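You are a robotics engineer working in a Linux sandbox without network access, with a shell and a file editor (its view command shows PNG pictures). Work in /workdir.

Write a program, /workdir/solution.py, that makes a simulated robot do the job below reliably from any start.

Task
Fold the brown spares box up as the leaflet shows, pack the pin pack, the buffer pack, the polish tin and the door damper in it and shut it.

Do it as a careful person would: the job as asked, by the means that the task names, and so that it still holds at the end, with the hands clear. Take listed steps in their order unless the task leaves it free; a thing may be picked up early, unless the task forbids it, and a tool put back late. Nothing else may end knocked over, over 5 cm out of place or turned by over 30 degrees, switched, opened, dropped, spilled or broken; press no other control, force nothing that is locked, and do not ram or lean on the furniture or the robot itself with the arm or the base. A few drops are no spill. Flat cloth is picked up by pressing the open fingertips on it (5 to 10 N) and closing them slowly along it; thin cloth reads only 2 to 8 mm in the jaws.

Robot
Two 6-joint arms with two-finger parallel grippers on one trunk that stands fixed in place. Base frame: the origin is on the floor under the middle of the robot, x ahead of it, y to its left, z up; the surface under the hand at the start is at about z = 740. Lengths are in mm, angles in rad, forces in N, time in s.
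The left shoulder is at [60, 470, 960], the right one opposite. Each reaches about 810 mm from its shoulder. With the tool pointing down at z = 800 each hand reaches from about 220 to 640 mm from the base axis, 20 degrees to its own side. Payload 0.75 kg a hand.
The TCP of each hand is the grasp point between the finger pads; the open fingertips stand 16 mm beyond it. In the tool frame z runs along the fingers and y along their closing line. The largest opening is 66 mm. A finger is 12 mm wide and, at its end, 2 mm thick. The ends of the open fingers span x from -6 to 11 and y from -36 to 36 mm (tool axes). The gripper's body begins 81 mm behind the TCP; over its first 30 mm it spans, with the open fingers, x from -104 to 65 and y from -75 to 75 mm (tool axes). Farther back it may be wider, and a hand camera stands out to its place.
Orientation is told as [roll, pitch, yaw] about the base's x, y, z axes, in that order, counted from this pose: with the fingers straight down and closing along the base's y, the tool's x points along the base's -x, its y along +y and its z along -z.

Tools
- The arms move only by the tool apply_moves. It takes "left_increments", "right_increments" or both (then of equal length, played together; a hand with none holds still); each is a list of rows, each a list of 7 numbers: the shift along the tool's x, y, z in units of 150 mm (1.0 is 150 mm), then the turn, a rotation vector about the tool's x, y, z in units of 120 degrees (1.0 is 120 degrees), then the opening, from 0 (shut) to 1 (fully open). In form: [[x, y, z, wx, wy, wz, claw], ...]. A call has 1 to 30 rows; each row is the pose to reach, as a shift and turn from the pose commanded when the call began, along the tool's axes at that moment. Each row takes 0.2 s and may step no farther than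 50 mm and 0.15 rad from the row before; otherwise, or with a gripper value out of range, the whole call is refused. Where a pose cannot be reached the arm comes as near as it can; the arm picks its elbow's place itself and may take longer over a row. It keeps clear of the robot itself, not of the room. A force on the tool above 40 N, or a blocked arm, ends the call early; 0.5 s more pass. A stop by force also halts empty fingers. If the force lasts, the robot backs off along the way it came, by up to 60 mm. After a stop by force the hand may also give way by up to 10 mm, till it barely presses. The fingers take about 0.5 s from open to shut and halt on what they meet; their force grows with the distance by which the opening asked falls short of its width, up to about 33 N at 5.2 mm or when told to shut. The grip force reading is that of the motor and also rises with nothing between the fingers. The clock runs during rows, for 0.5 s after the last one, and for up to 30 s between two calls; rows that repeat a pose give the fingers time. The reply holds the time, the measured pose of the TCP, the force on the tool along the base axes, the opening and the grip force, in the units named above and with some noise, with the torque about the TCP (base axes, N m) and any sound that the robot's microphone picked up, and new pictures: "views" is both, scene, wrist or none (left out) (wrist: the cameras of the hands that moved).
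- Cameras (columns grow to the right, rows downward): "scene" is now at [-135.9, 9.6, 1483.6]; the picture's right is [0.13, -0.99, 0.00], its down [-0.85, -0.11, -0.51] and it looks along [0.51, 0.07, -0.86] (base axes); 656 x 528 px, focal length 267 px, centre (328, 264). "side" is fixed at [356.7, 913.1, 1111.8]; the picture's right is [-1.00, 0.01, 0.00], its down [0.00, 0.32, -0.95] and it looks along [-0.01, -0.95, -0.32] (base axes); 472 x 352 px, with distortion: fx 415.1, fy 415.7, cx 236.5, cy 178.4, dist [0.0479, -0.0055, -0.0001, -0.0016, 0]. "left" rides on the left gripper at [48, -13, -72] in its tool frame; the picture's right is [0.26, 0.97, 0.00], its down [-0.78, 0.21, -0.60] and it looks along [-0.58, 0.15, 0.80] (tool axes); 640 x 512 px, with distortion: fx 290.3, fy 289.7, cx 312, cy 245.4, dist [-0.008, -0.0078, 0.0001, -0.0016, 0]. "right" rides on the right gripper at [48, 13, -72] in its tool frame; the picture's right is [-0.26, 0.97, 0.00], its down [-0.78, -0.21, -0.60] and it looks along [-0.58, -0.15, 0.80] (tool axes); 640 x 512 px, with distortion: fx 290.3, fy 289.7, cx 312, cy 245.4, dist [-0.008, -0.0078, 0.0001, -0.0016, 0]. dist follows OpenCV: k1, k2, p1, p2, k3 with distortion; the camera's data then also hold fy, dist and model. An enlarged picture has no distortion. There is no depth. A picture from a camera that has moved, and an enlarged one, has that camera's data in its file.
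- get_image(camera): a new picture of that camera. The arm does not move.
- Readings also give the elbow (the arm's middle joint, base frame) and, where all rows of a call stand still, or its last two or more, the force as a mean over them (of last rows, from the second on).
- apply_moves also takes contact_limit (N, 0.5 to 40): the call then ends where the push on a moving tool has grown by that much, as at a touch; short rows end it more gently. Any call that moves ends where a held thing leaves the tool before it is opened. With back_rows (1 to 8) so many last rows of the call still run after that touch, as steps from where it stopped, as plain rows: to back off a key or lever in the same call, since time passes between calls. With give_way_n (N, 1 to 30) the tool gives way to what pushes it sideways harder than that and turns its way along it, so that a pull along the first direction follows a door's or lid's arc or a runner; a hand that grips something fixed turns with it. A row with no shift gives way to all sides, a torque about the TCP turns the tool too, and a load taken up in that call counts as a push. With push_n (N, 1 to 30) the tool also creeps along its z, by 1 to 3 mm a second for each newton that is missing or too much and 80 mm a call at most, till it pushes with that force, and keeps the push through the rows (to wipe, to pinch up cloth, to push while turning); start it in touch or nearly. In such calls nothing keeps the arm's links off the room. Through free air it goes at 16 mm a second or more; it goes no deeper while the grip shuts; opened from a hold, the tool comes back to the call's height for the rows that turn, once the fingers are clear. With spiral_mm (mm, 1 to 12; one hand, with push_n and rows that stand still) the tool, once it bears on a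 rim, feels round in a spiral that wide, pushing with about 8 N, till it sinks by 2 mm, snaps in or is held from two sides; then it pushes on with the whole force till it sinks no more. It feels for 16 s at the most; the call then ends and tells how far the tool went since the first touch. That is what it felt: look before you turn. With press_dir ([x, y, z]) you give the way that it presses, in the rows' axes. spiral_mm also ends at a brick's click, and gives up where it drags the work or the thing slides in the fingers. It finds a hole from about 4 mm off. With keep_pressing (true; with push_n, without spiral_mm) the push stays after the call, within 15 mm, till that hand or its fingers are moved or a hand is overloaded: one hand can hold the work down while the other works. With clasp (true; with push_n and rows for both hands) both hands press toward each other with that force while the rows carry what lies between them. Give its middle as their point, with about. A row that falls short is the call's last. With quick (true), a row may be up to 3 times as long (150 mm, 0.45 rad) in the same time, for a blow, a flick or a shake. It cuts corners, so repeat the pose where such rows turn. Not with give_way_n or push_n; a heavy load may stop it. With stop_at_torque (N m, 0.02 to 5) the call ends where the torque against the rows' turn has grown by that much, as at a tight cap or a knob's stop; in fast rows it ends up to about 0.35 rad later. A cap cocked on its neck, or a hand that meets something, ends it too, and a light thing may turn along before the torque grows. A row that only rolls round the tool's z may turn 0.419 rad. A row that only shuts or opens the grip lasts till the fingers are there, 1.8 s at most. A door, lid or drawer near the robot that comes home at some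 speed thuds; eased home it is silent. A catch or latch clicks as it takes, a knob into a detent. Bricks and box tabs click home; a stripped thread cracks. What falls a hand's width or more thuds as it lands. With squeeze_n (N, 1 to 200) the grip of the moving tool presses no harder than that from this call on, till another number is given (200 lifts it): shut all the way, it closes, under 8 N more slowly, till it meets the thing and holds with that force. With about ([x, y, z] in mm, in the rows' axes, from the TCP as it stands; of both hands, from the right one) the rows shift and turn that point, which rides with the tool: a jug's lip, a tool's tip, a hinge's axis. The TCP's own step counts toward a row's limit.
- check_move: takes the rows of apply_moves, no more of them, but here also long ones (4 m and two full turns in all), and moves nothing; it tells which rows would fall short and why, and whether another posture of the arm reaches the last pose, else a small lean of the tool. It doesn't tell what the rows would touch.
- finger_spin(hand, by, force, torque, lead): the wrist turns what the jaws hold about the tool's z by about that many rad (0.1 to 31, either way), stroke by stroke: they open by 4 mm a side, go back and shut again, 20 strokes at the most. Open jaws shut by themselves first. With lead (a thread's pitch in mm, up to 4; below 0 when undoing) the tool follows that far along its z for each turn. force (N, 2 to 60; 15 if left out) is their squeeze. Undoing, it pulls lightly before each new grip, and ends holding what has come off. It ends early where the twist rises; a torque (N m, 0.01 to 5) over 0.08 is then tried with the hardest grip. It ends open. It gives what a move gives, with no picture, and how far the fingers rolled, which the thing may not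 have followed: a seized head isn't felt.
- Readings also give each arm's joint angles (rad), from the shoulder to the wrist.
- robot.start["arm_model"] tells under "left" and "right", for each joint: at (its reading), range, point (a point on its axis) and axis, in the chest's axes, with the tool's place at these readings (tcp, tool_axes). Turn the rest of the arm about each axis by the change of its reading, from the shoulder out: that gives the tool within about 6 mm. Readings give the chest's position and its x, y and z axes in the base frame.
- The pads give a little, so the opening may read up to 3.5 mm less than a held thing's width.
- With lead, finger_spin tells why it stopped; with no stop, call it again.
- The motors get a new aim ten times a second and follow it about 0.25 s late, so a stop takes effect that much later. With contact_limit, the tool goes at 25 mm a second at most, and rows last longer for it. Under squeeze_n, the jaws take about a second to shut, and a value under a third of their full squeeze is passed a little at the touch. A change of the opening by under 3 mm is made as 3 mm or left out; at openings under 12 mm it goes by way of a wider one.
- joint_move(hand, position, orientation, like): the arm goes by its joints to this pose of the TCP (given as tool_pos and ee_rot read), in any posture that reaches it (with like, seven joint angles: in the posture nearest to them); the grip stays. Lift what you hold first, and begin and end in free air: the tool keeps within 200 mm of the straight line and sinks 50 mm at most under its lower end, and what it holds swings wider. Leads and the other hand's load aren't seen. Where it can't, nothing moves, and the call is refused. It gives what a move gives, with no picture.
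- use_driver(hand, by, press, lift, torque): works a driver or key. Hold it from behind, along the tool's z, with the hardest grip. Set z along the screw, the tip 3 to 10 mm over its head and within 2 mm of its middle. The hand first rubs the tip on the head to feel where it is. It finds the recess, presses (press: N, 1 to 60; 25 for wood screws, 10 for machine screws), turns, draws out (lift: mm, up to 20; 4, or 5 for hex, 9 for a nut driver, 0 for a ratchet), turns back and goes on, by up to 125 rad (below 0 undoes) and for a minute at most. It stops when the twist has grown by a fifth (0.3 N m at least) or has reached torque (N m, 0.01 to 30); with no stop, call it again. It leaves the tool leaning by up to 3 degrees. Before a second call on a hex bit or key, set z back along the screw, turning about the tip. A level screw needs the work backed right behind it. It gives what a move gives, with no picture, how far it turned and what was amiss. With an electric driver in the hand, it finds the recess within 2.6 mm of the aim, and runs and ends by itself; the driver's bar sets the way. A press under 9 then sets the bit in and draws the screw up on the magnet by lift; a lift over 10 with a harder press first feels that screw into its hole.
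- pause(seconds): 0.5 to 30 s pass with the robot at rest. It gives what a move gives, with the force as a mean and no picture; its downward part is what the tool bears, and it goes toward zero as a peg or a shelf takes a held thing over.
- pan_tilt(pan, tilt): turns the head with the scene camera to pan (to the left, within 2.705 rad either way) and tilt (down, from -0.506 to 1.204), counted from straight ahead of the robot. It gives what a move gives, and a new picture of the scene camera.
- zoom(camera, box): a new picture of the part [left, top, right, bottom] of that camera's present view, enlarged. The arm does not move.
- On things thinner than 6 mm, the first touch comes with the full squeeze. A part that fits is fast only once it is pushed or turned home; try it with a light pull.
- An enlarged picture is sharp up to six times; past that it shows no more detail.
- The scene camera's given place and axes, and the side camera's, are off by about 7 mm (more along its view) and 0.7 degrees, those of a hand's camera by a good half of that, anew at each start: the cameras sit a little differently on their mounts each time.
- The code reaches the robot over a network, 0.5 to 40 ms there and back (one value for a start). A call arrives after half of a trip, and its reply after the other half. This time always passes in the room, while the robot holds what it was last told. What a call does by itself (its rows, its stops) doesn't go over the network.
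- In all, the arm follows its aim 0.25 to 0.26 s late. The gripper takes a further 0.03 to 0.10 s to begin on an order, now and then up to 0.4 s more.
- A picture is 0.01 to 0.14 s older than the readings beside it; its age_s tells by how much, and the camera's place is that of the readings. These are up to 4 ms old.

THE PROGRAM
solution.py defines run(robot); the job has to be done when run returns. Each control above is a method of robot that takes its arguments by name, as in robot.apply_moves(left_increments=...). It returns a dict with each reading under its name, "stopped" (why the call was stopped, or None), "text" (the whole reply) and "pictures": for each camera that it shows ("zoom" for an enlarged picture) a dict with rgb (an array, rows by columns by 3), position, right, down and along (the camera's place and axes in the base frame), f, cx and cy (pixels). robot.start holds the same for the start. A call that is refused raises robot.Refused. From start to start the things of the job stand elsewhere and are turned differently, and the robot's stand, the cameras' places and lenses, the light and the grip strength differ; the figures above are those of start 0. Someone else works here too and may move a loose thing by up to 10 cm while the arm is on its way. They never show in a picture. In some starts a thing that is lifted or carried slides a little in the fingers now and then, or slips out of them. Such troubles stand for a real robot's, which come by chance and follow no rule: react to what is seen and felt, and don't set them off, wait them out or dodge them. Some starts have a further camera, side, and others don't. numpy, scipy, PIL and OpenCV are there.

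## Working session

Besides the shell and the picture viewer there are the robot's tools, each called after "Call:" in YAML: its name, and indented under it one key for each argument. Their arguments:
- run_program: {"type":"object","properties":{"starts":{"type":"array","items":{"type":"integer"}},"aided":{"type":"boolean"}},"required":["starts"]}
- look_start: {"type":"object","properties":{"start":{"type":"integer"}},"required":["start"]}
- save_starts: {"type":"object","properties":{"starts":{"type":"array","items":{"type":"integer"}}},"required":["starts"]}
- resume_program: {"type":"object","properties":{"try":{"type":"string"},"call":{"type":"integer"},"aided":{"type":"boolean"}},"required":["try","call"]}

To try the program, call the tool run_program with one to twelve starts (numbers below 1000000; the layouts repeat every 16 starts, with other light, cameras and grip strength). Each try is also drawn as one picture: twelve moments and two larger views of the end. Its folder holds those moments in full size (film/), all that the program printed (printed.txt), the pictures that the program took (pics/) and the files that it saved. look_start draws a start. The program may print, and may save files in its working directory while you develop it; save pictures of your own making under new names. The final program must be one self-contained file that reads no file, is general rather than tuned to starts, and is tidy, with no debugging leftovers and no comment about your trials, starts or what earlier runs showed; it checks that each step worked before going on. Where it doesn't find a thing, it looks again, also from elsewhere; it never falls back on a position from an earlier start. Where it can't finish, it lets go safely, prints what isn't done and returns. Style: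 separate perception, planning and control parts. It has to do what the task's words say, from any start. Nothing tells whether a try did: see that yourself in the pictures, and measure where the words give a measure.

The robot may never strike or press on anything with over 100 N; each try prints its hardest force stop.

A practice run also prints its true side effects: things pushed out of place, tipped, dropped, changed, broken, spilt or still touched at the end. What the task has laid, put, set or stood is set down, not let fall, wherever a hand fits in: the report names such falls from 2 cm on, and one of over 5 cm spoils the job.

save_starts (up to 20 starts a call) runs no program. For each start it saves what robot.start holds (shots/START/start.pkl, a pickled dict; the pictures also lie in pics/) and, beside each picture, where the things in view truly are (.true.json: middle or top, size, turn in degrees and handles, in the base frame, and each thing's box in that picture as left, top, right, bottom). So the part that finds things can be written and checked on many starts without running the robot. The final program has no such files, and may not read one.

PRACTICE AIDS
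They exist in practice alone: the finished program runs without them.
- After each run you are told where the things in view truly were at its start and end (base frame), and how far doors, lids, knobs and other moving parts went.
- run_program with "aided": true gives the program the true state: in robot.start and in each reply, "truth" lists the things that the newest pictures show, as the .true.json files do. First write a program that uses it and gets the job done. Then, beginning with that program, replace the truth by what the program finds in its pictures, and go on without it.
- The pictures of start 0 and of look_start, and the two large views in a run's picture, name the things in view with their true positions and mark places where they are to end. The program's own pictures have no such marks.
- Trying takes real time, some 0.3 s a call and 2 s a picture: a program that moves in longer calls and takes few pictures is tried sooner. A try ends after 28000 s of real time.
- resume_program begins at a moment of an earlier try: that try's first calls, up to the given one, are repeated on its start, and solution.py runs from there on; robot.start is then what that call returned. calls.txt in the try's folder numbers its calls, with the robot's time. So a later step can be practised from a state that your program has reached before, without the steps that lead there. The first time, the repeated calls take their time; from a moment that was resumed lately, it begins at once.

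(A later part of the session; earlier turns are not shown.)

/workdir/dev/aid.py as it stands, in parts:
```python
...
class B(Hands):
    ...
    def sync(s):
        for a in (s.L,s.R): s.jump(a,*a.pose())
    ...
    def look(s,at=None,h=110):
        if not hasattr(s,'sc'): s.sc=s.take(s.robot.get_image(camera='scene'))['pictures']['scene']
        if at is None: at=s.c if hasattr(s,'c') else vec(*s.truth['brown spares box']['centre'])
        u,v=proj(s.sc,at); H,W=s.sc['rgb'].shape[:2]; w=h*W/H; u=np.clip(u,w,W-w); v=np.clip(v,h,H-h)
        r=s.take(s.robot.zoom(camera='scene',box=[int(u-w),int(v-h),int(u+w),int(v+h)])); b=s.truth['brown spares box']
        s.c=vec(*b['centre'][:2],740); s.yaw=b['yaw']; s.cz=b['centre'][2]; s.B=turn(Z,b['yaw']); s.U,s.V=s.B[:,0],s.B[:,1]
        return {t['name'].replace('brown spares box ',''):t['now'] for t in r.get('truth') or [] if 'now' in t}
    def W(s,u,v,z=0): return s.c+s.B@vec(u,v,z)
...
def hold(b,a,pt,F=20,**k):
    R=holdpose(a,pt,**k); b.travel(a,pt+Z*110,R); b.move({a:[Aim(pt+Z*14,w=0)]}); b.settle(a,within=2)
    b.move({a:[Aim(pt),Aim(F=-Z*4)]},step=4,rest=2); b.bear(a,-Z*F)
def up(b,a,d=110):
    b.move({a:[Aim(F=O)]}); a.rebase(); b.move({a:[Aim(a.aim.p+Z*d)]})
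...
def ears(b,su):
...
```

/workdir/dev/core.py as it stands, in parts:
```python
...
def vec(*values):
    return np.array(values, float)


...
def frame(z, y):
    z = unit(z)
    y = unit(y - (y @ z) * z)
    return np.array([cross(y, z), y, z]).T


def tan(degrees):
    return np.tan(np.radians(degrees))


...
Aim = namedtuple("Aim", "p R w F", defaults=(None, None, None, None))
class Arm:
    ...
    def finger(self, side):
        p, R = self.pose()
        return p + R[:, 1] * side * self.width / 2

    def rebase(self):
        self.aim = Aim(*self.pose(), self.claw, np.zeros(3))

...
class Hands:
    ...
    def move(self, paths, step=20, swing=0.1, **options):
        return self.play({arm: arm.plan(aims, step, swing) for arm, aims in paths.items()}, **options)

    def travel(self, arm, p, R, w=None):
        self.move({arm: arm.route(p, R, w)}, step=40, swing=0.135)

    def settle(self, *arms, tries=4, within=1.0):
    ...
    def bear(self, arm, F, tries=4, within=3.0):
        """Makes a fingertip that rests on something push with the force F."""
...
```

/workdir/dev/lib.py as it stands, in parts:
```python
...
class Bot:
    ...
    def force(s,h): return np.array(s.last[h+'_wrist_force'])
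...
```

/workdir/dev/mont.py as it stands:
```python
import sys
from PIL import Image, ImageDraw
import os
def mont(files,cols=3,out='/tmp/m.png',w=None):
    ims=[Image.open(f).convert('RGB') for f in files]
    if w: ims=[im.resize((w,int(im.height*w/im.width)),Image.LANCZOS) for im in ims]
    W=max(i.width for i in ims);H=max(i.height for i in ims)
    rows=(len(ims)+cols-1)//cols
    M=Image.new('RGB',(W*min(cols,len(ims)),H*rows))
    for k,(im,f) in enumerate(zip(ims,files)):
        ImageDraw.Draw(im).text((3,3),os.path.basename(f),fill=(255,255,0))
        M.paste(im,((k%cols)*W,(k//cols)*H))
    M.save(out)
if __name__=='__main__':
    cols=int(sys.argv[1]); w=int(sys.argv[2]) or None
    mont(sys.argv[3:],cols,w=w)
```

Call:
resume_program:
  try: "027_start11"
  call: 145
  aided: true

```text
start 11: the program ran to its end; ended at 290 s after 74 calls; force stops 0; side effects: none; picture: runs/029_start11/film.png
truly, at the start (base frame, mm): brown spares box middle [359.0, 10.0, 741.0], turned 178.0 degrees; pin pack middle [294.0, 256.0, 750.0], turned 78.0 degrees; brown spares box inside top [359.0, 9.0, 743.0], turned 178.0 degrees; buffer pack middle [474.0, 258.0, 749.0], turned 151.0 degrees; polish tin middle [575.0, 207.0, 749.0], turned -77.0 degrees; door damper middle [378.0, 284.0, 748.0], turned -62.0 degrees; brown spares box back wall middle [356.0, -97.0, 741.0], turned to -0.0 degrees (shut 90.0, open 0.0); brown spares box right side middle [237.0, 14.0, 741.0], turned to 0.0 degrees (shut 90.0, open 0.0); brown spares box front wall middle [362.0, 118.0, 741.0], turned to -0.0 degrees (shut 90.0, open 0.0); brown spares box left side middle [481.0, 7.0, 741.0], turned to 0.0 degrees (shut 90.0, open 0.0); brown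 spares box right back ear middle [234.0, -93.0, 741.0], turned to 0.0 degrees (shut 90.0, open 0.0); brown spares box wall top middle [363.0, 146.0, 741.0], turned to -0.0 degrees (shut 90.0, open 0.0); brown spares box left back ear middle [478.0, -100.0, 741.0], turned to 0.0 degrees (shut 90.0, open 0.0); brown spares box right front ear middle [240.0, 121.0, 741.0], turned to -0.0 degrees (shut 90.0, open 0.0); brown spares box left front ear middle [484.0, 114.0, 741.0], turned to -0.0 degrees (shut 90.0, open 0.0); brown spares box inner wall middle [363.0, 175.0, 741.0], turned to -0.0 degrees (shut 90.0, open 0.0)
truly, at the end (base frame, mm): brown spares box middle [409.0, -80.0, 742.0], turned 178.0 degrees; pin pack middle [294.0, 256.0, 750.0], turned 78.0 degrees; brown spares box inside top [409.0, -82.0, 743.0], turned 178.0 degrees; buffer pack middle [474.0, 258.0, 749.0], turned 151.0 degrees; polish tin middle [575.0, 207.0, 749.0], turned -77.0 degrees; door damper middle [378.0, 284.0, 748.0], turned -62.0 degrees; brown spares box lid middle [403.0, -289.0, 741.0], turned to 0.0 degrees (shut 90.0, open 0.0); brown spares box lid flap middle [401.0, -387.0, 742.0], turned to 0.0 degrees (shut 90.0, open 0.0); brown spares box right lid wing middle [292.0, -289.0, 742.0], turned to 0.2 degrees (shut 90.0, open 0.0); brown spares box right back ear middle [335.0, -156.0, 771.0], turned to 90.0 degrees (shut 90.0, open 0.0); brown spares box back wall middle [406.0, -187.0, 742.0], turned to -0.0 degrees (shut 90.0, open 0.0); brown spares box inner wall middle [414.0, 84.0, 742.0], turned to 0.0 degrees (shut 90.0, open 0.0); brown spares box left lid wing middle [515.0, -296.0, 742.0], turned to 0.1 degrees (shut 90.0, open 0.0); brown spares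 box left back ear middle [480.0, -160.0, 772.0], turned to 91.2 degrees (shut 90.0, open 0.0); brown spares box wall top middle [413.0, 56.0, 742.0], turned to -0.1 degrees (shut 90.0, open 0.0); brown spares box front wall middle [413.0, 27.0, 742.0], turned to 0.5 degrees (shut 90.0, open 0.0)
truly, parts that move: brown spares box back wall turns from 90 (shut) to 0 (open) degrees: -0 at the start, -1 to 0.6 on the way, -0 at the end; brown spares box right side turns from 90 (shut) to 0 (open) degrees: 0 at the start, 0 to 89.9 on the way, 81.8 at the end; brown spares box front wall turns from 90 (shut) to 0 (open) degrees: -0 at the start, -0 to 0.7 on the way, 0.5 at the end; brown spares box left side turns from 90 (shut) to 0 (open) degrees: 0 at the start, 0 to 89.7 on the way, 79.6 at the end; brown spares box right back ear turns from 90 (shut) to 0 (open) degrees: 0 at the start, -0.9 to 157.6 on the way, 90 at the end; brown spares box wall top turns from 90 (shut) to 0 (open) degrees: -0 at the start, -0.1 to -0 on the way, -0.1 at the end; brown spares box left back ear turns from 90 (shut) to 0 (open) degrees: 0 at the start, -1.2 to 154.5 on the way, 91.2 at the end; brown spares box right front ear turns from 90 (shut) to 0 (open) degrees: -0 at the start, -0.9 to 172 on the way, 103.2 at the end
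lat 22
lat 22
grip -0.9 -0.9 89.6 dez [ 0.5 29.2 24.6] [-2.9 -2.   1.6] 1.8 32.7 [408. -75.] 179.0
swept 101.0 -0.9 89.9 dez [32.2 -2.4 26.6] [-2.4  5.1  0.9] 52.6 0.3 [411. -77.] 178.0
in 143.3 -0.9 89.9 dez [31.1 27.  27.5] [-1.2  5.4  1.1] 45.5 0.1 [410. -76.] 179.0
pinch 172.0 -0.9 89.8 dez [ 8.1 30.  29.5] [ 3.7 -4.6  0.3] 6.6 32.8 [409. -75.] 179.0
swept 172.0 103.0 89.6 dez [32.1 -1.  29.1] [-2.5 -3.1  0.9] 52.8 0.5 [407. -75.] 179.0
in 172.0 138.9 89.4 dez [30.6 27.4 30.3] [-3.1 -4.1  1.1] 45.8 0.1 [407. -76.] 179.0
pinch 172.0 157.6 89.3 dez [15.8 29.2 30.6] [ 3.   1.8 -0.3] 19.4 0.5 [406. -76.] 179.0
left 172.0 90.5 88.5 dez [ 30.1 -43.1 118.6] [-0.4 -1.2 -2.9] 51.5 0.0 [406. -78.] 178.0
left 103.7 90.4 81.8 dez [ 31.4 -43.7 119. ] [ 0.6  0.1 -4. ] 51.5 0.0 [405. -79.] 178.0
lat 31
lat 22
grip -1.1 -1.1 89.2 dez [ 2.9 31.8 25.2] [5.8 3.7 0.5] 1.8 33.4 [403. -76.] 178.0
swept 97.5 -1.1 89.7 dez [32.7 -3.5 26.6] [-7.5  5.8  2.3] 54.1 0.8 [402. -77.] 179.0
in 138.8 -1.1 89.6 dez [32.2 25.6 26.4] [-7.5  6.9  0.4] 44.2 0.2 [403. -77.] 178.0
pinch 172.0 -1.1 89.4 dez [ 7.1 28.2 26.6] [-8.7  7.2  1.9] 6.8 6.6 [404. -77.] 178.0
swept 172.0 88.3 89.5 dez [32.8 -3.4 27.8] [-4.6 -4.1  1.3] 52.8 0.0 [405. -70.] 175.0
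in 172.0 134.3 89.4 dez [31.2 26.6 29.4] [-4.8 -3.2  1.2] 42.9 0.1 [406. -74.] 178.0
pinch 172.0 154.0 89.3 dez [15.4 29.3 27.9] [-5.  -3.1  1. ] 19.1 0.4 [407. -77.] 179.0
left 172.0 91.3 89.3 dez [ 31.2 -44.6 120.2] [ 0.6  0.  -2.9] 51.3 0.0 [407. -77.] 179.0
left 103.7 91.2 79.6 dez [ 28.8 -43.  120.3] [-0.1 -0.3 -2.8] 49.7 0.0 [409. -80.] 178.0
{'lid': 0.0, 'lid flap': 0.0, 'right lid wing': 0.2, 'right back ear': 90.0, 'back wall': -0.0, 'inner wall': 0.0, 'left lid wing': 0.1, 'left back ear': 91.2, 'wall top': -0.1, 'front wall': 0.5}
```

```bash
cd /workdir; tail -1 runs/029_start11/calls.txt
cat >> dev/aid.py <<'E'
def front(b,a,h):
    n=-b.V; Hh=b.W(0,-81.5); L=107; P=14; y=n*np.sign(n@Y); so=np.sign(y@n); F0=h.aim.F
    ori=lambda lean: frame(-Z-n*tan(lean),y)
    R=ori(12)
    at=lambda d,z,w=66: Hh+n*d+Z*z-R[:,1]*so*w/2
    def ang(tag):
        g=b.look(Hh+Z*30,22); p=a.finger(so)-Hh; q=a.finger(-so)-Hh
        print(tag,[g.get(k) for k in ('front wall','wall top','inner wall','left front ear','right front ear','left side','right side')],'out',vec(-p@n,p[2]),'in',vec(-q@n,q[2]),'F',vec(a.force@n,a.force[2]),a.grip,b.c[:2],b.yaw)
    b.travel(a,at(L+5,110),R); b.move({a:[Aim(at(L+5,12),w=66)]})
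    for k in range(2):
        b.settle(a)
        b.move({a:[Aim(at(L+5,-1.5)),Aim(F=-Z*3)]},step=4,rest=2); b.bear(a,-Z*5,tries=2); z0=a.aim.p[2]-at(0,0)[2]
        b.move({a:[Aim(at(L,z0)),Aim(F=-Z*4-n*P)],h:[Aim(F=F0+n*P*.3),Aim(F=F0+n*P*.6)]},step=3,rest=2)
        L1=(a.finger(so)-Hh)@n
        if k==0:
            b.move({a:[Aim(at(L1-L+L*np.cos(np.radians(th)),z0+L*np.sin(np.radians(th))),F=-n*P+Z*fz) for th,fz in ((0,1),(8,2),(16,1),(24,0),(30,-1))]},step=4); ang('first')
            b.move({a:[Aim(F=O)],h:[Aim(F=F0)]}); a.rebase()
            b.move({a:[Aim(a.aim.p+Z*8),Aim(at(L+9,L*.6)),Aim(at(L+5,12))]},step=10); P=10
    b.move({a:[Aim(at(L1-L+L*d,z0+L*z),F=-n*P*f) for d,z,f in ((1,0,1),(.95,.25,.9),(.83,.5,.8),(.62,.68,.6),(.35,.8,.45),(.1,.85,.4))]},step=5); ang('raised')
    b.move({a:[Aim(at(100,85),F=O)],h:[Aim(F=F0)]}); ang('released')
    def tips(d,z,lean,w,F=(0,0)):
        Q=ori(lean); return Aim(Hh-n*d+Z*z+Q[:,1]*so*w/2,Q,w,-n*F[0]+Z*F[1])
    b.move({a:[Aim(at(100,125)),tips(-100,125,23,30),tips(-100,60,23,30)]})
    b.move({a:[tips(-70,66,23,40,(2,2)),tips(-40,86,23,50,(3,2)),tips(-2,95,23,60,(4,0))]},step=6); ang('upright')
    for t in ((14,92,23,60,(7,-2)),(28,85,23,60,(6,-5)),(38,72,23,60,(4,-7)),(42,57,23,56,(2,-8)),(40,42,18,45,(0,-8)),(33,28,11,36,(0,-6)),(22,20,5,23,(0,-3)),(12,18,0,12,(0,0))):
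        b.move({a:[tips(*t)]},step=4,rest=1); ang(t[:2])
    b.move({a:[Aim(Hh-n*3.3+Z*18,w=0)]},rest=4); ang('shut'); print(b.last['text'][-300:])
    b.move({a:[Aim(w=40)]},rest=2); ang('open'); up(b,a)
E
cat > solution.py <<'E'
import sys; sys.path.insert(0,'/workdir/dev')
from aid import *
def run(robot):
    b=B(robot); b.sync(); b.look()
    hold(b,b.R,b.W(0,35,1.3),F=18,d=b.V*-1)
    try: front(b,b.L,b.R)
    except Blocked: up(b,b.L)
    b.travel(b.L,vec(380,200,900),frame(-Z,Y))
    up(b,b.R); b.travel(b.R,vec(380,-300,900),frame(-Z,X)); print(b.look(h=45))
E
```

```text
219 289.9 s zoom
```

Call:
resume_program:
  try: "029_start11"
  call: 219
  aided: true

```text
start 11: the program ran to its end; ended at 370 s after 54 calls; force stops 1, the hardest at 40 N; side effects: none; picture: runs/030_start11/film.png
truly, at the start (base frame, mm): brown spares box middle [359.0, 10.0, 741.0], turned 178.0 degrees; pin pack middle [294.0, 256.0, 750.0], turned 78.0 degrees; brown spares box inside top [359.0, 9.0, 743.0], turned 178.0 degrees; buffer pack middle [474.0, 258.0, 749.0], turned 151.0 degrees; polish tin middle [575.0, 207.0, 749.0], turned -77.0 degrees; door damper middle [378.0, 284.0, 748.0], turned -62.0 degrees; brown spares box back wall middle [356.0, -97.0, 741.0], turned to -0.0 degrees (shut 90.0, open 0.0); brown spares box right side middle [237.0, 14.0, 741.0], turned to 0.0 degrees (shut 90.0, open 0.0); brown spares box front wall middle [362.0, 118.0, 741.0], turned to -0.0 degrees (shut 90.0, open 0.0); brown spares box left side middle [481.0, 7.0, 741.0], turned to 0.0 degrees (shut 90.0, open 0.0); brown spares box right back ear middle [234.0, -93.0, 741.0], turned to 0.0 degrees (shut 90.0, open 0.0); brown spares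 box wall top middle [363.0, 146.0, 741.0], turned to -0.0 degrees (shut 90.0, open 0.0); brown spares box left back ear middle [478.0, -100.0, 741.0], turned to 0.0 degrees (shut 90.0, open 0.0); brown spares box right front ear middle [240.0, 121.0, 741.0], turned to -0.0 degrees (shut 90.0, open 0.0); brown spares box left front ear middle [484.0, 114.0, 741.0], turned to -0.0 degrees (shut 90.0, open 0.0); brown spares box inner wall middle [363.0, 175.0, 741.0], turned to -0.0 degrees (shut 90.0, open 0.0)
truly, at the end (base frame, mm): brown spares box middle [415.0, -82.0, 742.0], turned 177.0 degrees; pin pack middle [294.0, 256.0, 750.0], turned 78.0 degrees; brown spares box inside top [415.0, -84.0, 743.0], turned 177.0 degrees; buffer pack middle [474.0, 258.0, 749.0], turned 151.0 degrees; polish tin middle [575.0, 207.0, 749.0], turned -77.0 degrees; door damper middle [378.0, 284.0, 748.0], turned -62.0 degrees; brown spares box lid middle [405.0, -291.0, 741.0], turned to -0.0 degrees (shut 90.0, open 0.0); brown spares box lid flap middle [400.0, -388.0, 742.0], turned to 0.0 degrees (shut 90.0, open 0.0); brown spares box right lid wing middle [293.0, -289.0, 742.0], turned to 0.2 degrees (shut 90.0, open 0.0); brown spares box inner wall middle [421.0, 26.0, 814.0], turned to 21.8 degrees (shut 90.0, open 0.0); brown spares box right back ear middle [340.0, -156.0, 770.0], turned to 90.0 degrees (shut 90.0, open 0.0); brown spares box back wall middle [410.0, -189.0, 742.0], turned to 0.0 degrees (shut 90.0, open 0.0); brown spares box wall top middle [421.0, 31.0, 786.0], turned to 26.9 degrees (shut 90.0, open 0.0); brown spares box left lid wing middle [516.0, -300.0, 742.0], turned to 0.1 degrees (shut 90.0, open 0.0); brown spares box left back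 ear middle [484.0, -163.0, 771.0], turned to 91.1 degrees (shut 90.0, open 0.0); brown spares box front wall middle [420.0, 15.0, 762.0], turned to 53.0 degrees (shut 90.0, open 0.0)
truly, parts that move: brown spares box back wall turns from 90 (shut) to 0 (open) degrees: -0 at the start, -1 to 0.6 on the way, 0 at the end; brown spares box right side turns from 90 (shut) to 0 (open) degrees: 0 at the start, 0 to 89.9 on the way, 82.7 at the end; brown spares box front wall turns from 90 (shut) to 0 (open) degrees: -0 at the start, -0 to 94.4 on the way, 53 at the end; brown spares box left side turns from 90 (shut) to 0 (open) degrees: 0 at the start, 0 to 89.7 on the way, 81 at the end; brown spares box right back ear turns from 90 (shut) to 0 (open) degrees: 0 at the start, -0.9 to 157.6 on the way, 90 at the end; brown spares box wall top turns from 90 (shut) to 0 (open) degrees: -0 at the start, -0.1 to 56.4 on the way, 26.9 at the end; brown spares box left back ear turns from 90 (shut) to 0 (open) degrees: 0 at the start, -1.2 to 154.5 on the way, 91.1 at the end; brown spares box right front ear turns from 90 (shut) to 0 (open) degrees: -0 at the start, -0.9 to 172 on the way, 103.5 at the end
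first [23.4, 20.8, 12.3, 103.5, 103.2, 79.6, 81.7] out [-78.3  59.2] in [-14.2  74.7] F [ 2.9 -2.3] 0.1 [411. -79.] 178.0
raised [78.4, 13.7, 5.9, 103.5, 103.2, 79.6, 81.7] out [-7.6 90.9] in [ 56.1 104.4] F [15.9  0.9] 0.1 [411. -78.] 178.0
released [36.9, 7.5, 1.2, 103.5, 103.2, 79.6, 81.7] out [-98.4  83.7] in [-34.   98.3] F [-3.7 -1.1] 0.0 [411. -78.] 178.0
upright [85.9, 11.2, 4.1, 103.5, 103.2, 79.6, 81.7] out [-55.5  72.2] in [ 0.4 95.9] F [4.  1.1] 0.2 [411. -78.] 178.0
(14, 92) [93.0, 16.3, 7.6, 106.4, 112.7, 79.5, 81.4] out [-37.8  67.5] in [17.8 91.3] F [6.5 1.3] 0.0 [411. -78.] 178.0
(28, 85) [94.4, 30.0, 13.0, 118.1, 127.8, 78.6, 80.9] out [-25.   59.5] in [31.  83.4] F [5.5 4. ] 0.0 [411. -78.] 178.0
(38, 72) [93.9, 56.4, 13.0, 113.5, 121.6, 78.8, 80.7] out [-15.9  42.8] in [40.4 66.8] F [2.9 6. ] 0.0 [411. -78.] 178.0
(42, 57) [94.2, 51.3, 29.3, 115.8, 123.6, 80.6, 80.4] out [-7.4 39.1] in [42.4 60.2] F [16.7 19.7] 0.0 [411. -78.] 178.0
(40, 42) [93.9, 49.7, 34.6, 116.3, 121.8, 81.3, 80.7] out [ 1.3 44.3] in [43.3 58.7] F [17.3 26.6] 0.1 [412. -79.] 178.0
(33, 28) [92.7, 44.8, 45.6, 114.9, 120.5, 82.3, 82.2] out [ 3.4 48.5] in [39.1 57.1] F [23.1 25.9] 3.3 [415. -81.] 177.0
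STOPPED stopped in row 2 (left hand): the force on the tool passed its limit at 40 N (the readings are from after the stop) (hand on the other arm); the commanded pose is now the measured one
{'lid': -0.0, 'lid flap': 0.0, 'right lid wing': 0.2, 'inner wall': 21.8, 'right back ear': 90.0, 'back wall': 0.0, 'wall top': 26.9, 'left lid wing': 0.1, 'left back ear': 91.1, 'front wall': 53.0}
```

```bash
cd /workdir; ls runs/030_start11/pics | tail -12; ls runs/030_start11/film; cd runs/030_start11; python3 /workdir/dev/mont.py 3 430 $(ls pics/*zoom*.png | tail -7 | head -6)
```

```text
298_zoom.json
298_zoom.png
300_zoom.json
300_zoom.png
302_zoom.json
302_zoom.png
304_zoom.json
304_zoom.png
306_zoom.json
306_zoom.png
315_zoom.json
315_zoom.png
00_182s.png
01_193s.png
02_216s.png
03_231s.png
04_245s.png
05_258s.png
06_291s.png
07_291s.png
08_308s.png
09_325s.png
10_365s.png
11_370s.png
```

View /tmp/m.png

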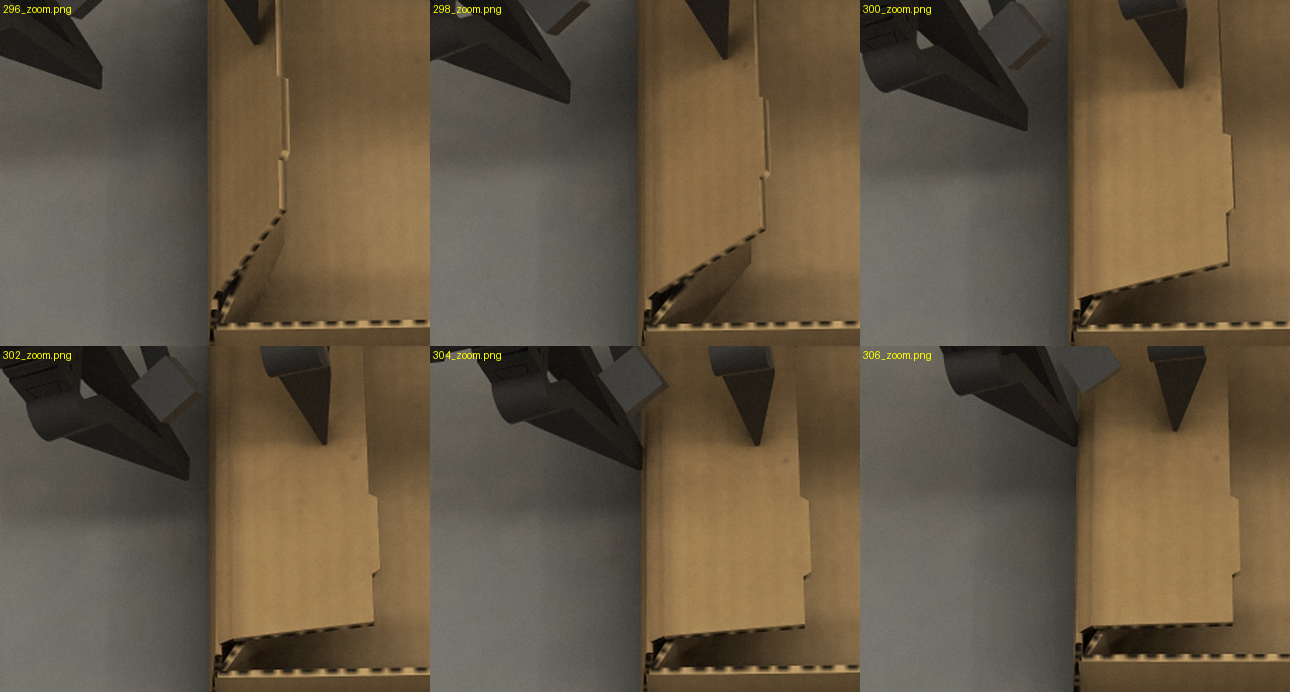

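```bash
cd /workdir; ls; ls dev runs
```

```text
dev
pics
runs
shots
solution.py
start0
dev:
__pycache__
aid.py
an1.py
an2.py
an3.py
an4.py
an5.py
an6.py
an7.py
core.py
ctl.py
kin.py
lib.py
model.py
mont.py
ops.py
p.sh
rect.py
rect2.py

runs:
002_start0
003_start0
004_start11
005_start11
006_start11
007_start11
007_start4
008_start11
009_start11
009_start4
010_start11
011_start11
012_start11
013_start11
014_start11
015_start11
016_start11
017_start11
018_start11
019_start11
020_start11
021_start11
022_start11
023_start11
024_start11
025_start11
026_start11
027_start11
028_start11
029_start11
030_start11
```

```bash
cd /workdir; cat dev/core.py
```

```text
from collections import namedtuple

import numpy as np
from scipy.spatial.transform import Rotation

X, Y, Z = np.eye(3)
TABLE = 740.0
OPEN = 66.0
TIP = np.array([2.0, 0.0, 16.0])
SHOULDER = {"left": np.array([60.0, 470.0, 960.0]), "right": np.array([60.0, -470.0, 960.0])}
JOINTS = [0, 1, 3, 4, 5, 6]
STIFFNESS = np.array([160.0, 185.0, 310.0, 70.0, 150.0, 15.0])
DOWN = np.diag([-1.0, 1.0, -1.0])


def vec(*values):
    return np.array(values, float)


def unit(v):
    return np.asarray(v, float) / np.linalg.norm(v)


def level(v):
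    return unit(vec(v[0], v[1], 0))


def cross(a, b):
    return np.array([a[1] * b[2] - a[2] * b[1], a[2] * b[0] - a[0] * b[2], a[0] * b[1] - a[1] * b[0]])


def spin(axis, angle):
    x, y, z = axis
    c, s = np.cos(angle), np.sin(angle)
    k = 1 - c
    return np.array([[c + x * x * k, x * y * k - z * s, x * z * k + y * s],
                     [y * x * k + z * s, c + y * y * k, y * z * k - x * s],
                     [z * x * k - y * s, z * y * k + x * s, c + z * z * k]])


def turn(axis, degrees):
    return spin(unit(axis), np.radians(degrees))


def to_vector(R):
    return Rotation.from_matrix(R).as_rotvec()


def to_matrix(w):
    return Rotation.from_rotvec(w).as_matrix()


def frame(z, y):
    z = unit(z)
    y = unit(y - (y @ z) * z)
    return np.array([cross(y, z), y, z]).T


def tan(degrees):
    return np.tan(np.radians(degrees))


class Chain:
    """Kinematics of one arm, up to the point between the fingertips."""

    def __init__(self, model):
        chest = vec(0, 0, 960)
        self.home = np.array(model["at"])[JOINTS]
        self.limits = np.array(model["range"])[JOINTS]
        self.points = np.array(model["point"])[JOINTS] + chest
        self.axes = np.array([unit(a) for a in np.array(model["axis"])[JOINTS]])
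        self.tool = Rotation.from_matrix(np.array(model["tool_axes"]).T).as_matrix()
        self.tip = np.array(model["tcp"]) + chest + self.tool @ TIP

    def links(self, q):
        R, t = np.eye(3), np.zeros(3)
        points, axes = [], []
        for point, axis, angle in zip(self.points, self.axes, q - self.home):
            points.append(R @ point + t)
            axes.append(R @ axis)
            Q = spin(axis, angle)
            t = t + R @ (point - Q @ point)
            R = R @ Q
        return R @ self.tip + t, R @ self.tool, np.array(points), np.array(axes)

    def pose(self, q):
        return self.links(q)[:2]

    def jacobian(self, q):
        p, R, points, axes = self.links(q)
        return p, R, np.vstack([np.cross(axes, p - points).T, axes.T])

    def solve(self, p, R, seed):
        q = np.array(seed, float)
        weight = vec(1, 1, 1, 200, 200, 200)
        for _ in range(60):
            at, Q, J = self.jacobian(q)
            error = np.r_[p - at, to_vector(R @ Q.T)] * weight
            if np.abs(error).max() < 0.02:
                break
            J = J * weight[:, None]
            step = np.linalg.solve(J.T @ J + 4 * np.eye(6), J.T @ error)
            q += step * min(1, 0.4 / np.abs(step).max())
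        return q, np.abs(error).max()

    def slack(self, q):
        """By how much the command must lead each joint to move it down and up its scale."""
        p, R, P, axes = self.links(q)
        masses = [((P[1] + P[2]) / 2, 0.8), ((P[2] + P[3]) / 2, 0.4), ((P[3] + P[4]) / 2, 0.25),
                  (P[5], 0.1), (p + R @ vec(-17, 0, -126), 0.6)]
        load = [sum(axes[j] @ cross(c - P[j], -Z) * m * 0.00981 for c, m in masses[j - 1:]) for j in (1, 2)]
        low = vec(-3, -9 - 5.7 * load[0], -3 - 3.3 * load[1], -2, -6, -5)
        return low / 1000, vec(3, -3, 0, 4, 5, 4) / 1000


class Blocked(Exception):
    """A move was stopped by force."""


Aim = namedtuple("Aim", "p R w F", defaults=(None, None, None, None))


class Arm:
    """One arm: its readings, its calibration and what it was last told."""

    def __init__(self, start, name):
        self.name = name
        self.shoulder = SHOULDER[name]
        self.chain = Chain(start["arm_model"][name])
        self.offset = np.zeros(6)
        self.read(start)
        self.sent = self.q.copy()
        self.claw = min(OPEN, self.width)
        self.rebase()

    def read(self, reply):
        self.q = np.array(reply[self.name + "_joint angles"])[JOINTS]
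        self.force = np.array(reply[self.name + "_wrist_force"])
        self.width = reply[self.name + "_width"]
        self.grip = reply[self.name + "_grip_force"]

    def pose(self):
        return self.chain.pose(self.q + self.offset)

    def finger(self, side):
        p, R = self.pose()
        return p + R[:, 1] * side * self.width / 2

    def rebase(self):
        self.aim = Aim(*self.pose(), self.claw, np.zeros(3))

    def joints(self, p, R, seed):
        q, miss = self.chain.solve(p, R, seed + self.offset)
        if miss > 1: print('IK fails', self.name, p, miss)
        return q - self.offset

    def posture(self, p, R):
        best = None
        for roll in (0, 2, -2):
            q, miss = self.chain.solve(p, R, vec(0.7, 0.33, 1.72, 0, 0.89, roll))
            q[5] = (q[5] + np.pi) % (2 * np.pi) - np.pi
            cost = miss + abs(q[3]) + 10 * (q[2] < 0)
            if best is None or cost < best[0]:
                best = cost, q - self.offset
        return best[1]

    def strain(self, q, F):
        return self.chain.jacobian(q + self.offset)[2][:3].T @ F / 1000 / STIFFNESS

    def plan(self, aims, step, swing):
        """Joint commands and openings that lead through the aims in spite of friction."""
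        last, rows = self.aim, []
        q = self.joints(last.p, last.R, self.q)
        reached = q.copy() if last.F.any() else self.q.copy()
        base = self.sent - self.strain(q, last.F)
        for aim in aims:
            aim = Aim(*[old if new is None else new for old, new in zip(last, aim)])
            w = to_vector(last.R.T @ aim.R)
            n = int(np.ceil(max(np.linalg.norm(aim.p - last.p) / step, np.linalg.norm(w) / swing,
                                np.linalg.norm(aim.F - last.F) / 5, 0.01)))
            for f in np.arange(1, n + 1) / n:
                q = self.joints(last.p + f * (aim.p - last.p), last.R @ to_matrix(f * w), q)
                change = q - reached
                moves = np.abs(change) > vec(1, 1, 1.5, 3, 3, 4) / 1000
                low, high = self.chain.slack(q)
                new = np.where(moves, q + np.where(change > 0, high, low), base)
                strain = self.strain(q, last.F + f * (aim.F - last.F))
                if moves[1] and abs(new[1] - base[1] - change[1]) > 0.015:
                    base[1] = new[1] - change[1]
                    rows.append((base + strain, rows[-1][1] if rows else last.w))
                base, reached = new, np.where(moves, q, reached)
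                rows.append((base + strain, last.w + f * (aim.w - last.w)))
            last = aim
        self.aim = last
        return rows

    def route(self, p, R, w=None):
        """Aims along a straight line, with the wrist turning the way its joints allow."""
        first, last = self.joints(self.aim.p, self.aim.R, self.q), self.posture(p, R)
        n = int(np.abs(last - first).max() / 0.25) + 1
        aims = [Aim(self.aim.p + f * (p - self.aim.p), self.chain.pose(first + f * (last - first) + self.offset)[1])
                for f in np.arange(1, n) / n]
        return aims + [Aim(p, R, w)]


class Hands:
    """Moves both arms."""

    def __init__(self, robot):
        self.robot = robot
        self.left, self.right = (Arm(robot.start, name) for name in ("left", "right"))
        self.last = robot.start

    def take(self, reply):
        self.last = reply
        for arm in (self.left, self.right):
            if arm.name + "_joint angles" in reply:
                arm.read(reply)
        return reply

    def jump(self, arm, p, R):
        q = arm.posture(p, R)
        tip, Q = arm.chain.pose(q)
        self.take(self.robot.joint_move(hand=arm.name, position=(tip - Q @ TIP).tolist(),
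                                        orientation=Rotation.from_matrix(Q @ DOWN).as_euler("xyz").tolist(),
                                        like=np.insert(q, 2, 0).tolist()))
        arm.sent = q
        arm.aim = Aim(p, R, arm.claw, np.zeros(3))

    def play(self, scripts, rest=0, **options):
        """Sends joint commands as rows; tells whether they ran through."""
        for arm, rows in scripts.items():
            fine, (q0, w0) = [], (arm.sent, arm.claw)
            for q, w in rows:
                (p0, R0), (p1, R1) = arm.chain.pose(q0), arm.chain.pose(q)
                n = int(np.ceil(max(np.linalg.norm(p1 - p0) / 43, np.linalg.norm(to_vector(R0.T @ R1)) / 0.14, 0.01)))
                fine += [(q0 + (q - q0) * i / n, w0 + (w - w0) * i / n) for i in range(1, n + 1)]
                q0, w0 = q, w
            scripts[arm] = fine
        count = max(map(len, scripts.values())) + rest
        for first in range(0, count, 30):
            call = {}
            for arm, rows in scripts.items():
                p0, R0 = arm.chain.pose(arm.sent)
                call[arm.name + "_increments"] = table = []
                for i in range(first, min(first + 30, count)):
                    arm.sent, arm.claw = rows[min(i, len(rows) - 1)]
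                    p, R = arm.chain.pose(arm.sent)
                    table.append([*(R0.T @ (p - R @ TIP - p0 + R0 @ TIP) / 150).tolist(),
                                  *(to_vector(R0.T @ R) / np.radians(120)).tolist(),
                                  float(np.clip(arm.claw / OPEN, 0, 1))])
            reply = self.take(self.robot.apply_moves(**call, **options))
            if reply["stopped"]:
                print('STOPPED', reply["stopped"])
                for arm in (self.left, self.right):
                    arm.sent = arm.q.copy()
                    arm.rebase()
                raise Blocked(reply["stopped"])

    def move(self, paths, step=20, swing=0.1, **options):
        return self.play({arm: arm.plan(aims, step, swing) for arm, aims in paths.items()}, **options)

    def travel(self, arm, p, R, w=None):
        self.move({arm: arm.route(p, R, w)}, step=40, swing=0.135)

    def settle(self, *arms, tries=4, within=1.0):
        for _ in range(tries):
            scripts = {}
            for arm in arms:
                if np.linalg.norm(arm.pose()[0] - arm.aim.p) < within:
                    continue
                error = arm.joints(arm.aim.p, arm.aim.R, arm.q) - arm.q
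                low, high = arm.chain.slack(arm.q)
                lead = arm.sent - arm.q
                lead = np.where(error > 0, np.maximum(high, lead), np.minimum(low, lead))
                moves = np.abs(error) > vec(1, 1, 1.5, 3, 3, 6) / 1000
                scripts[arm] = [(np.where(moves, arm.q + lead + error, arm.sent), arm.claw)]
            if not scripts:
                break
            self.play(scripts)

    def bear(self, arm, F, tries=4, within=3.0):
        """Makes a fingertip that rests on something push with the force F."""
        for _ in range(tries):
            error = F + arm.force
            if abs(error[2]) < within and np.linalg.norm(error[:2]) < 2 * within:
                break
            error = error * vec(0.6, 0.6, 0.9)
            error *= min(1, 12 / np.linalg.norm(error))
            self.play({arm: [(arm.sent + arm.strain(arm.q, error), arm.claw)]}, rest=2)
        arm.aim = arm.aim._replace(p=arm.pose()[0], F=F)
```

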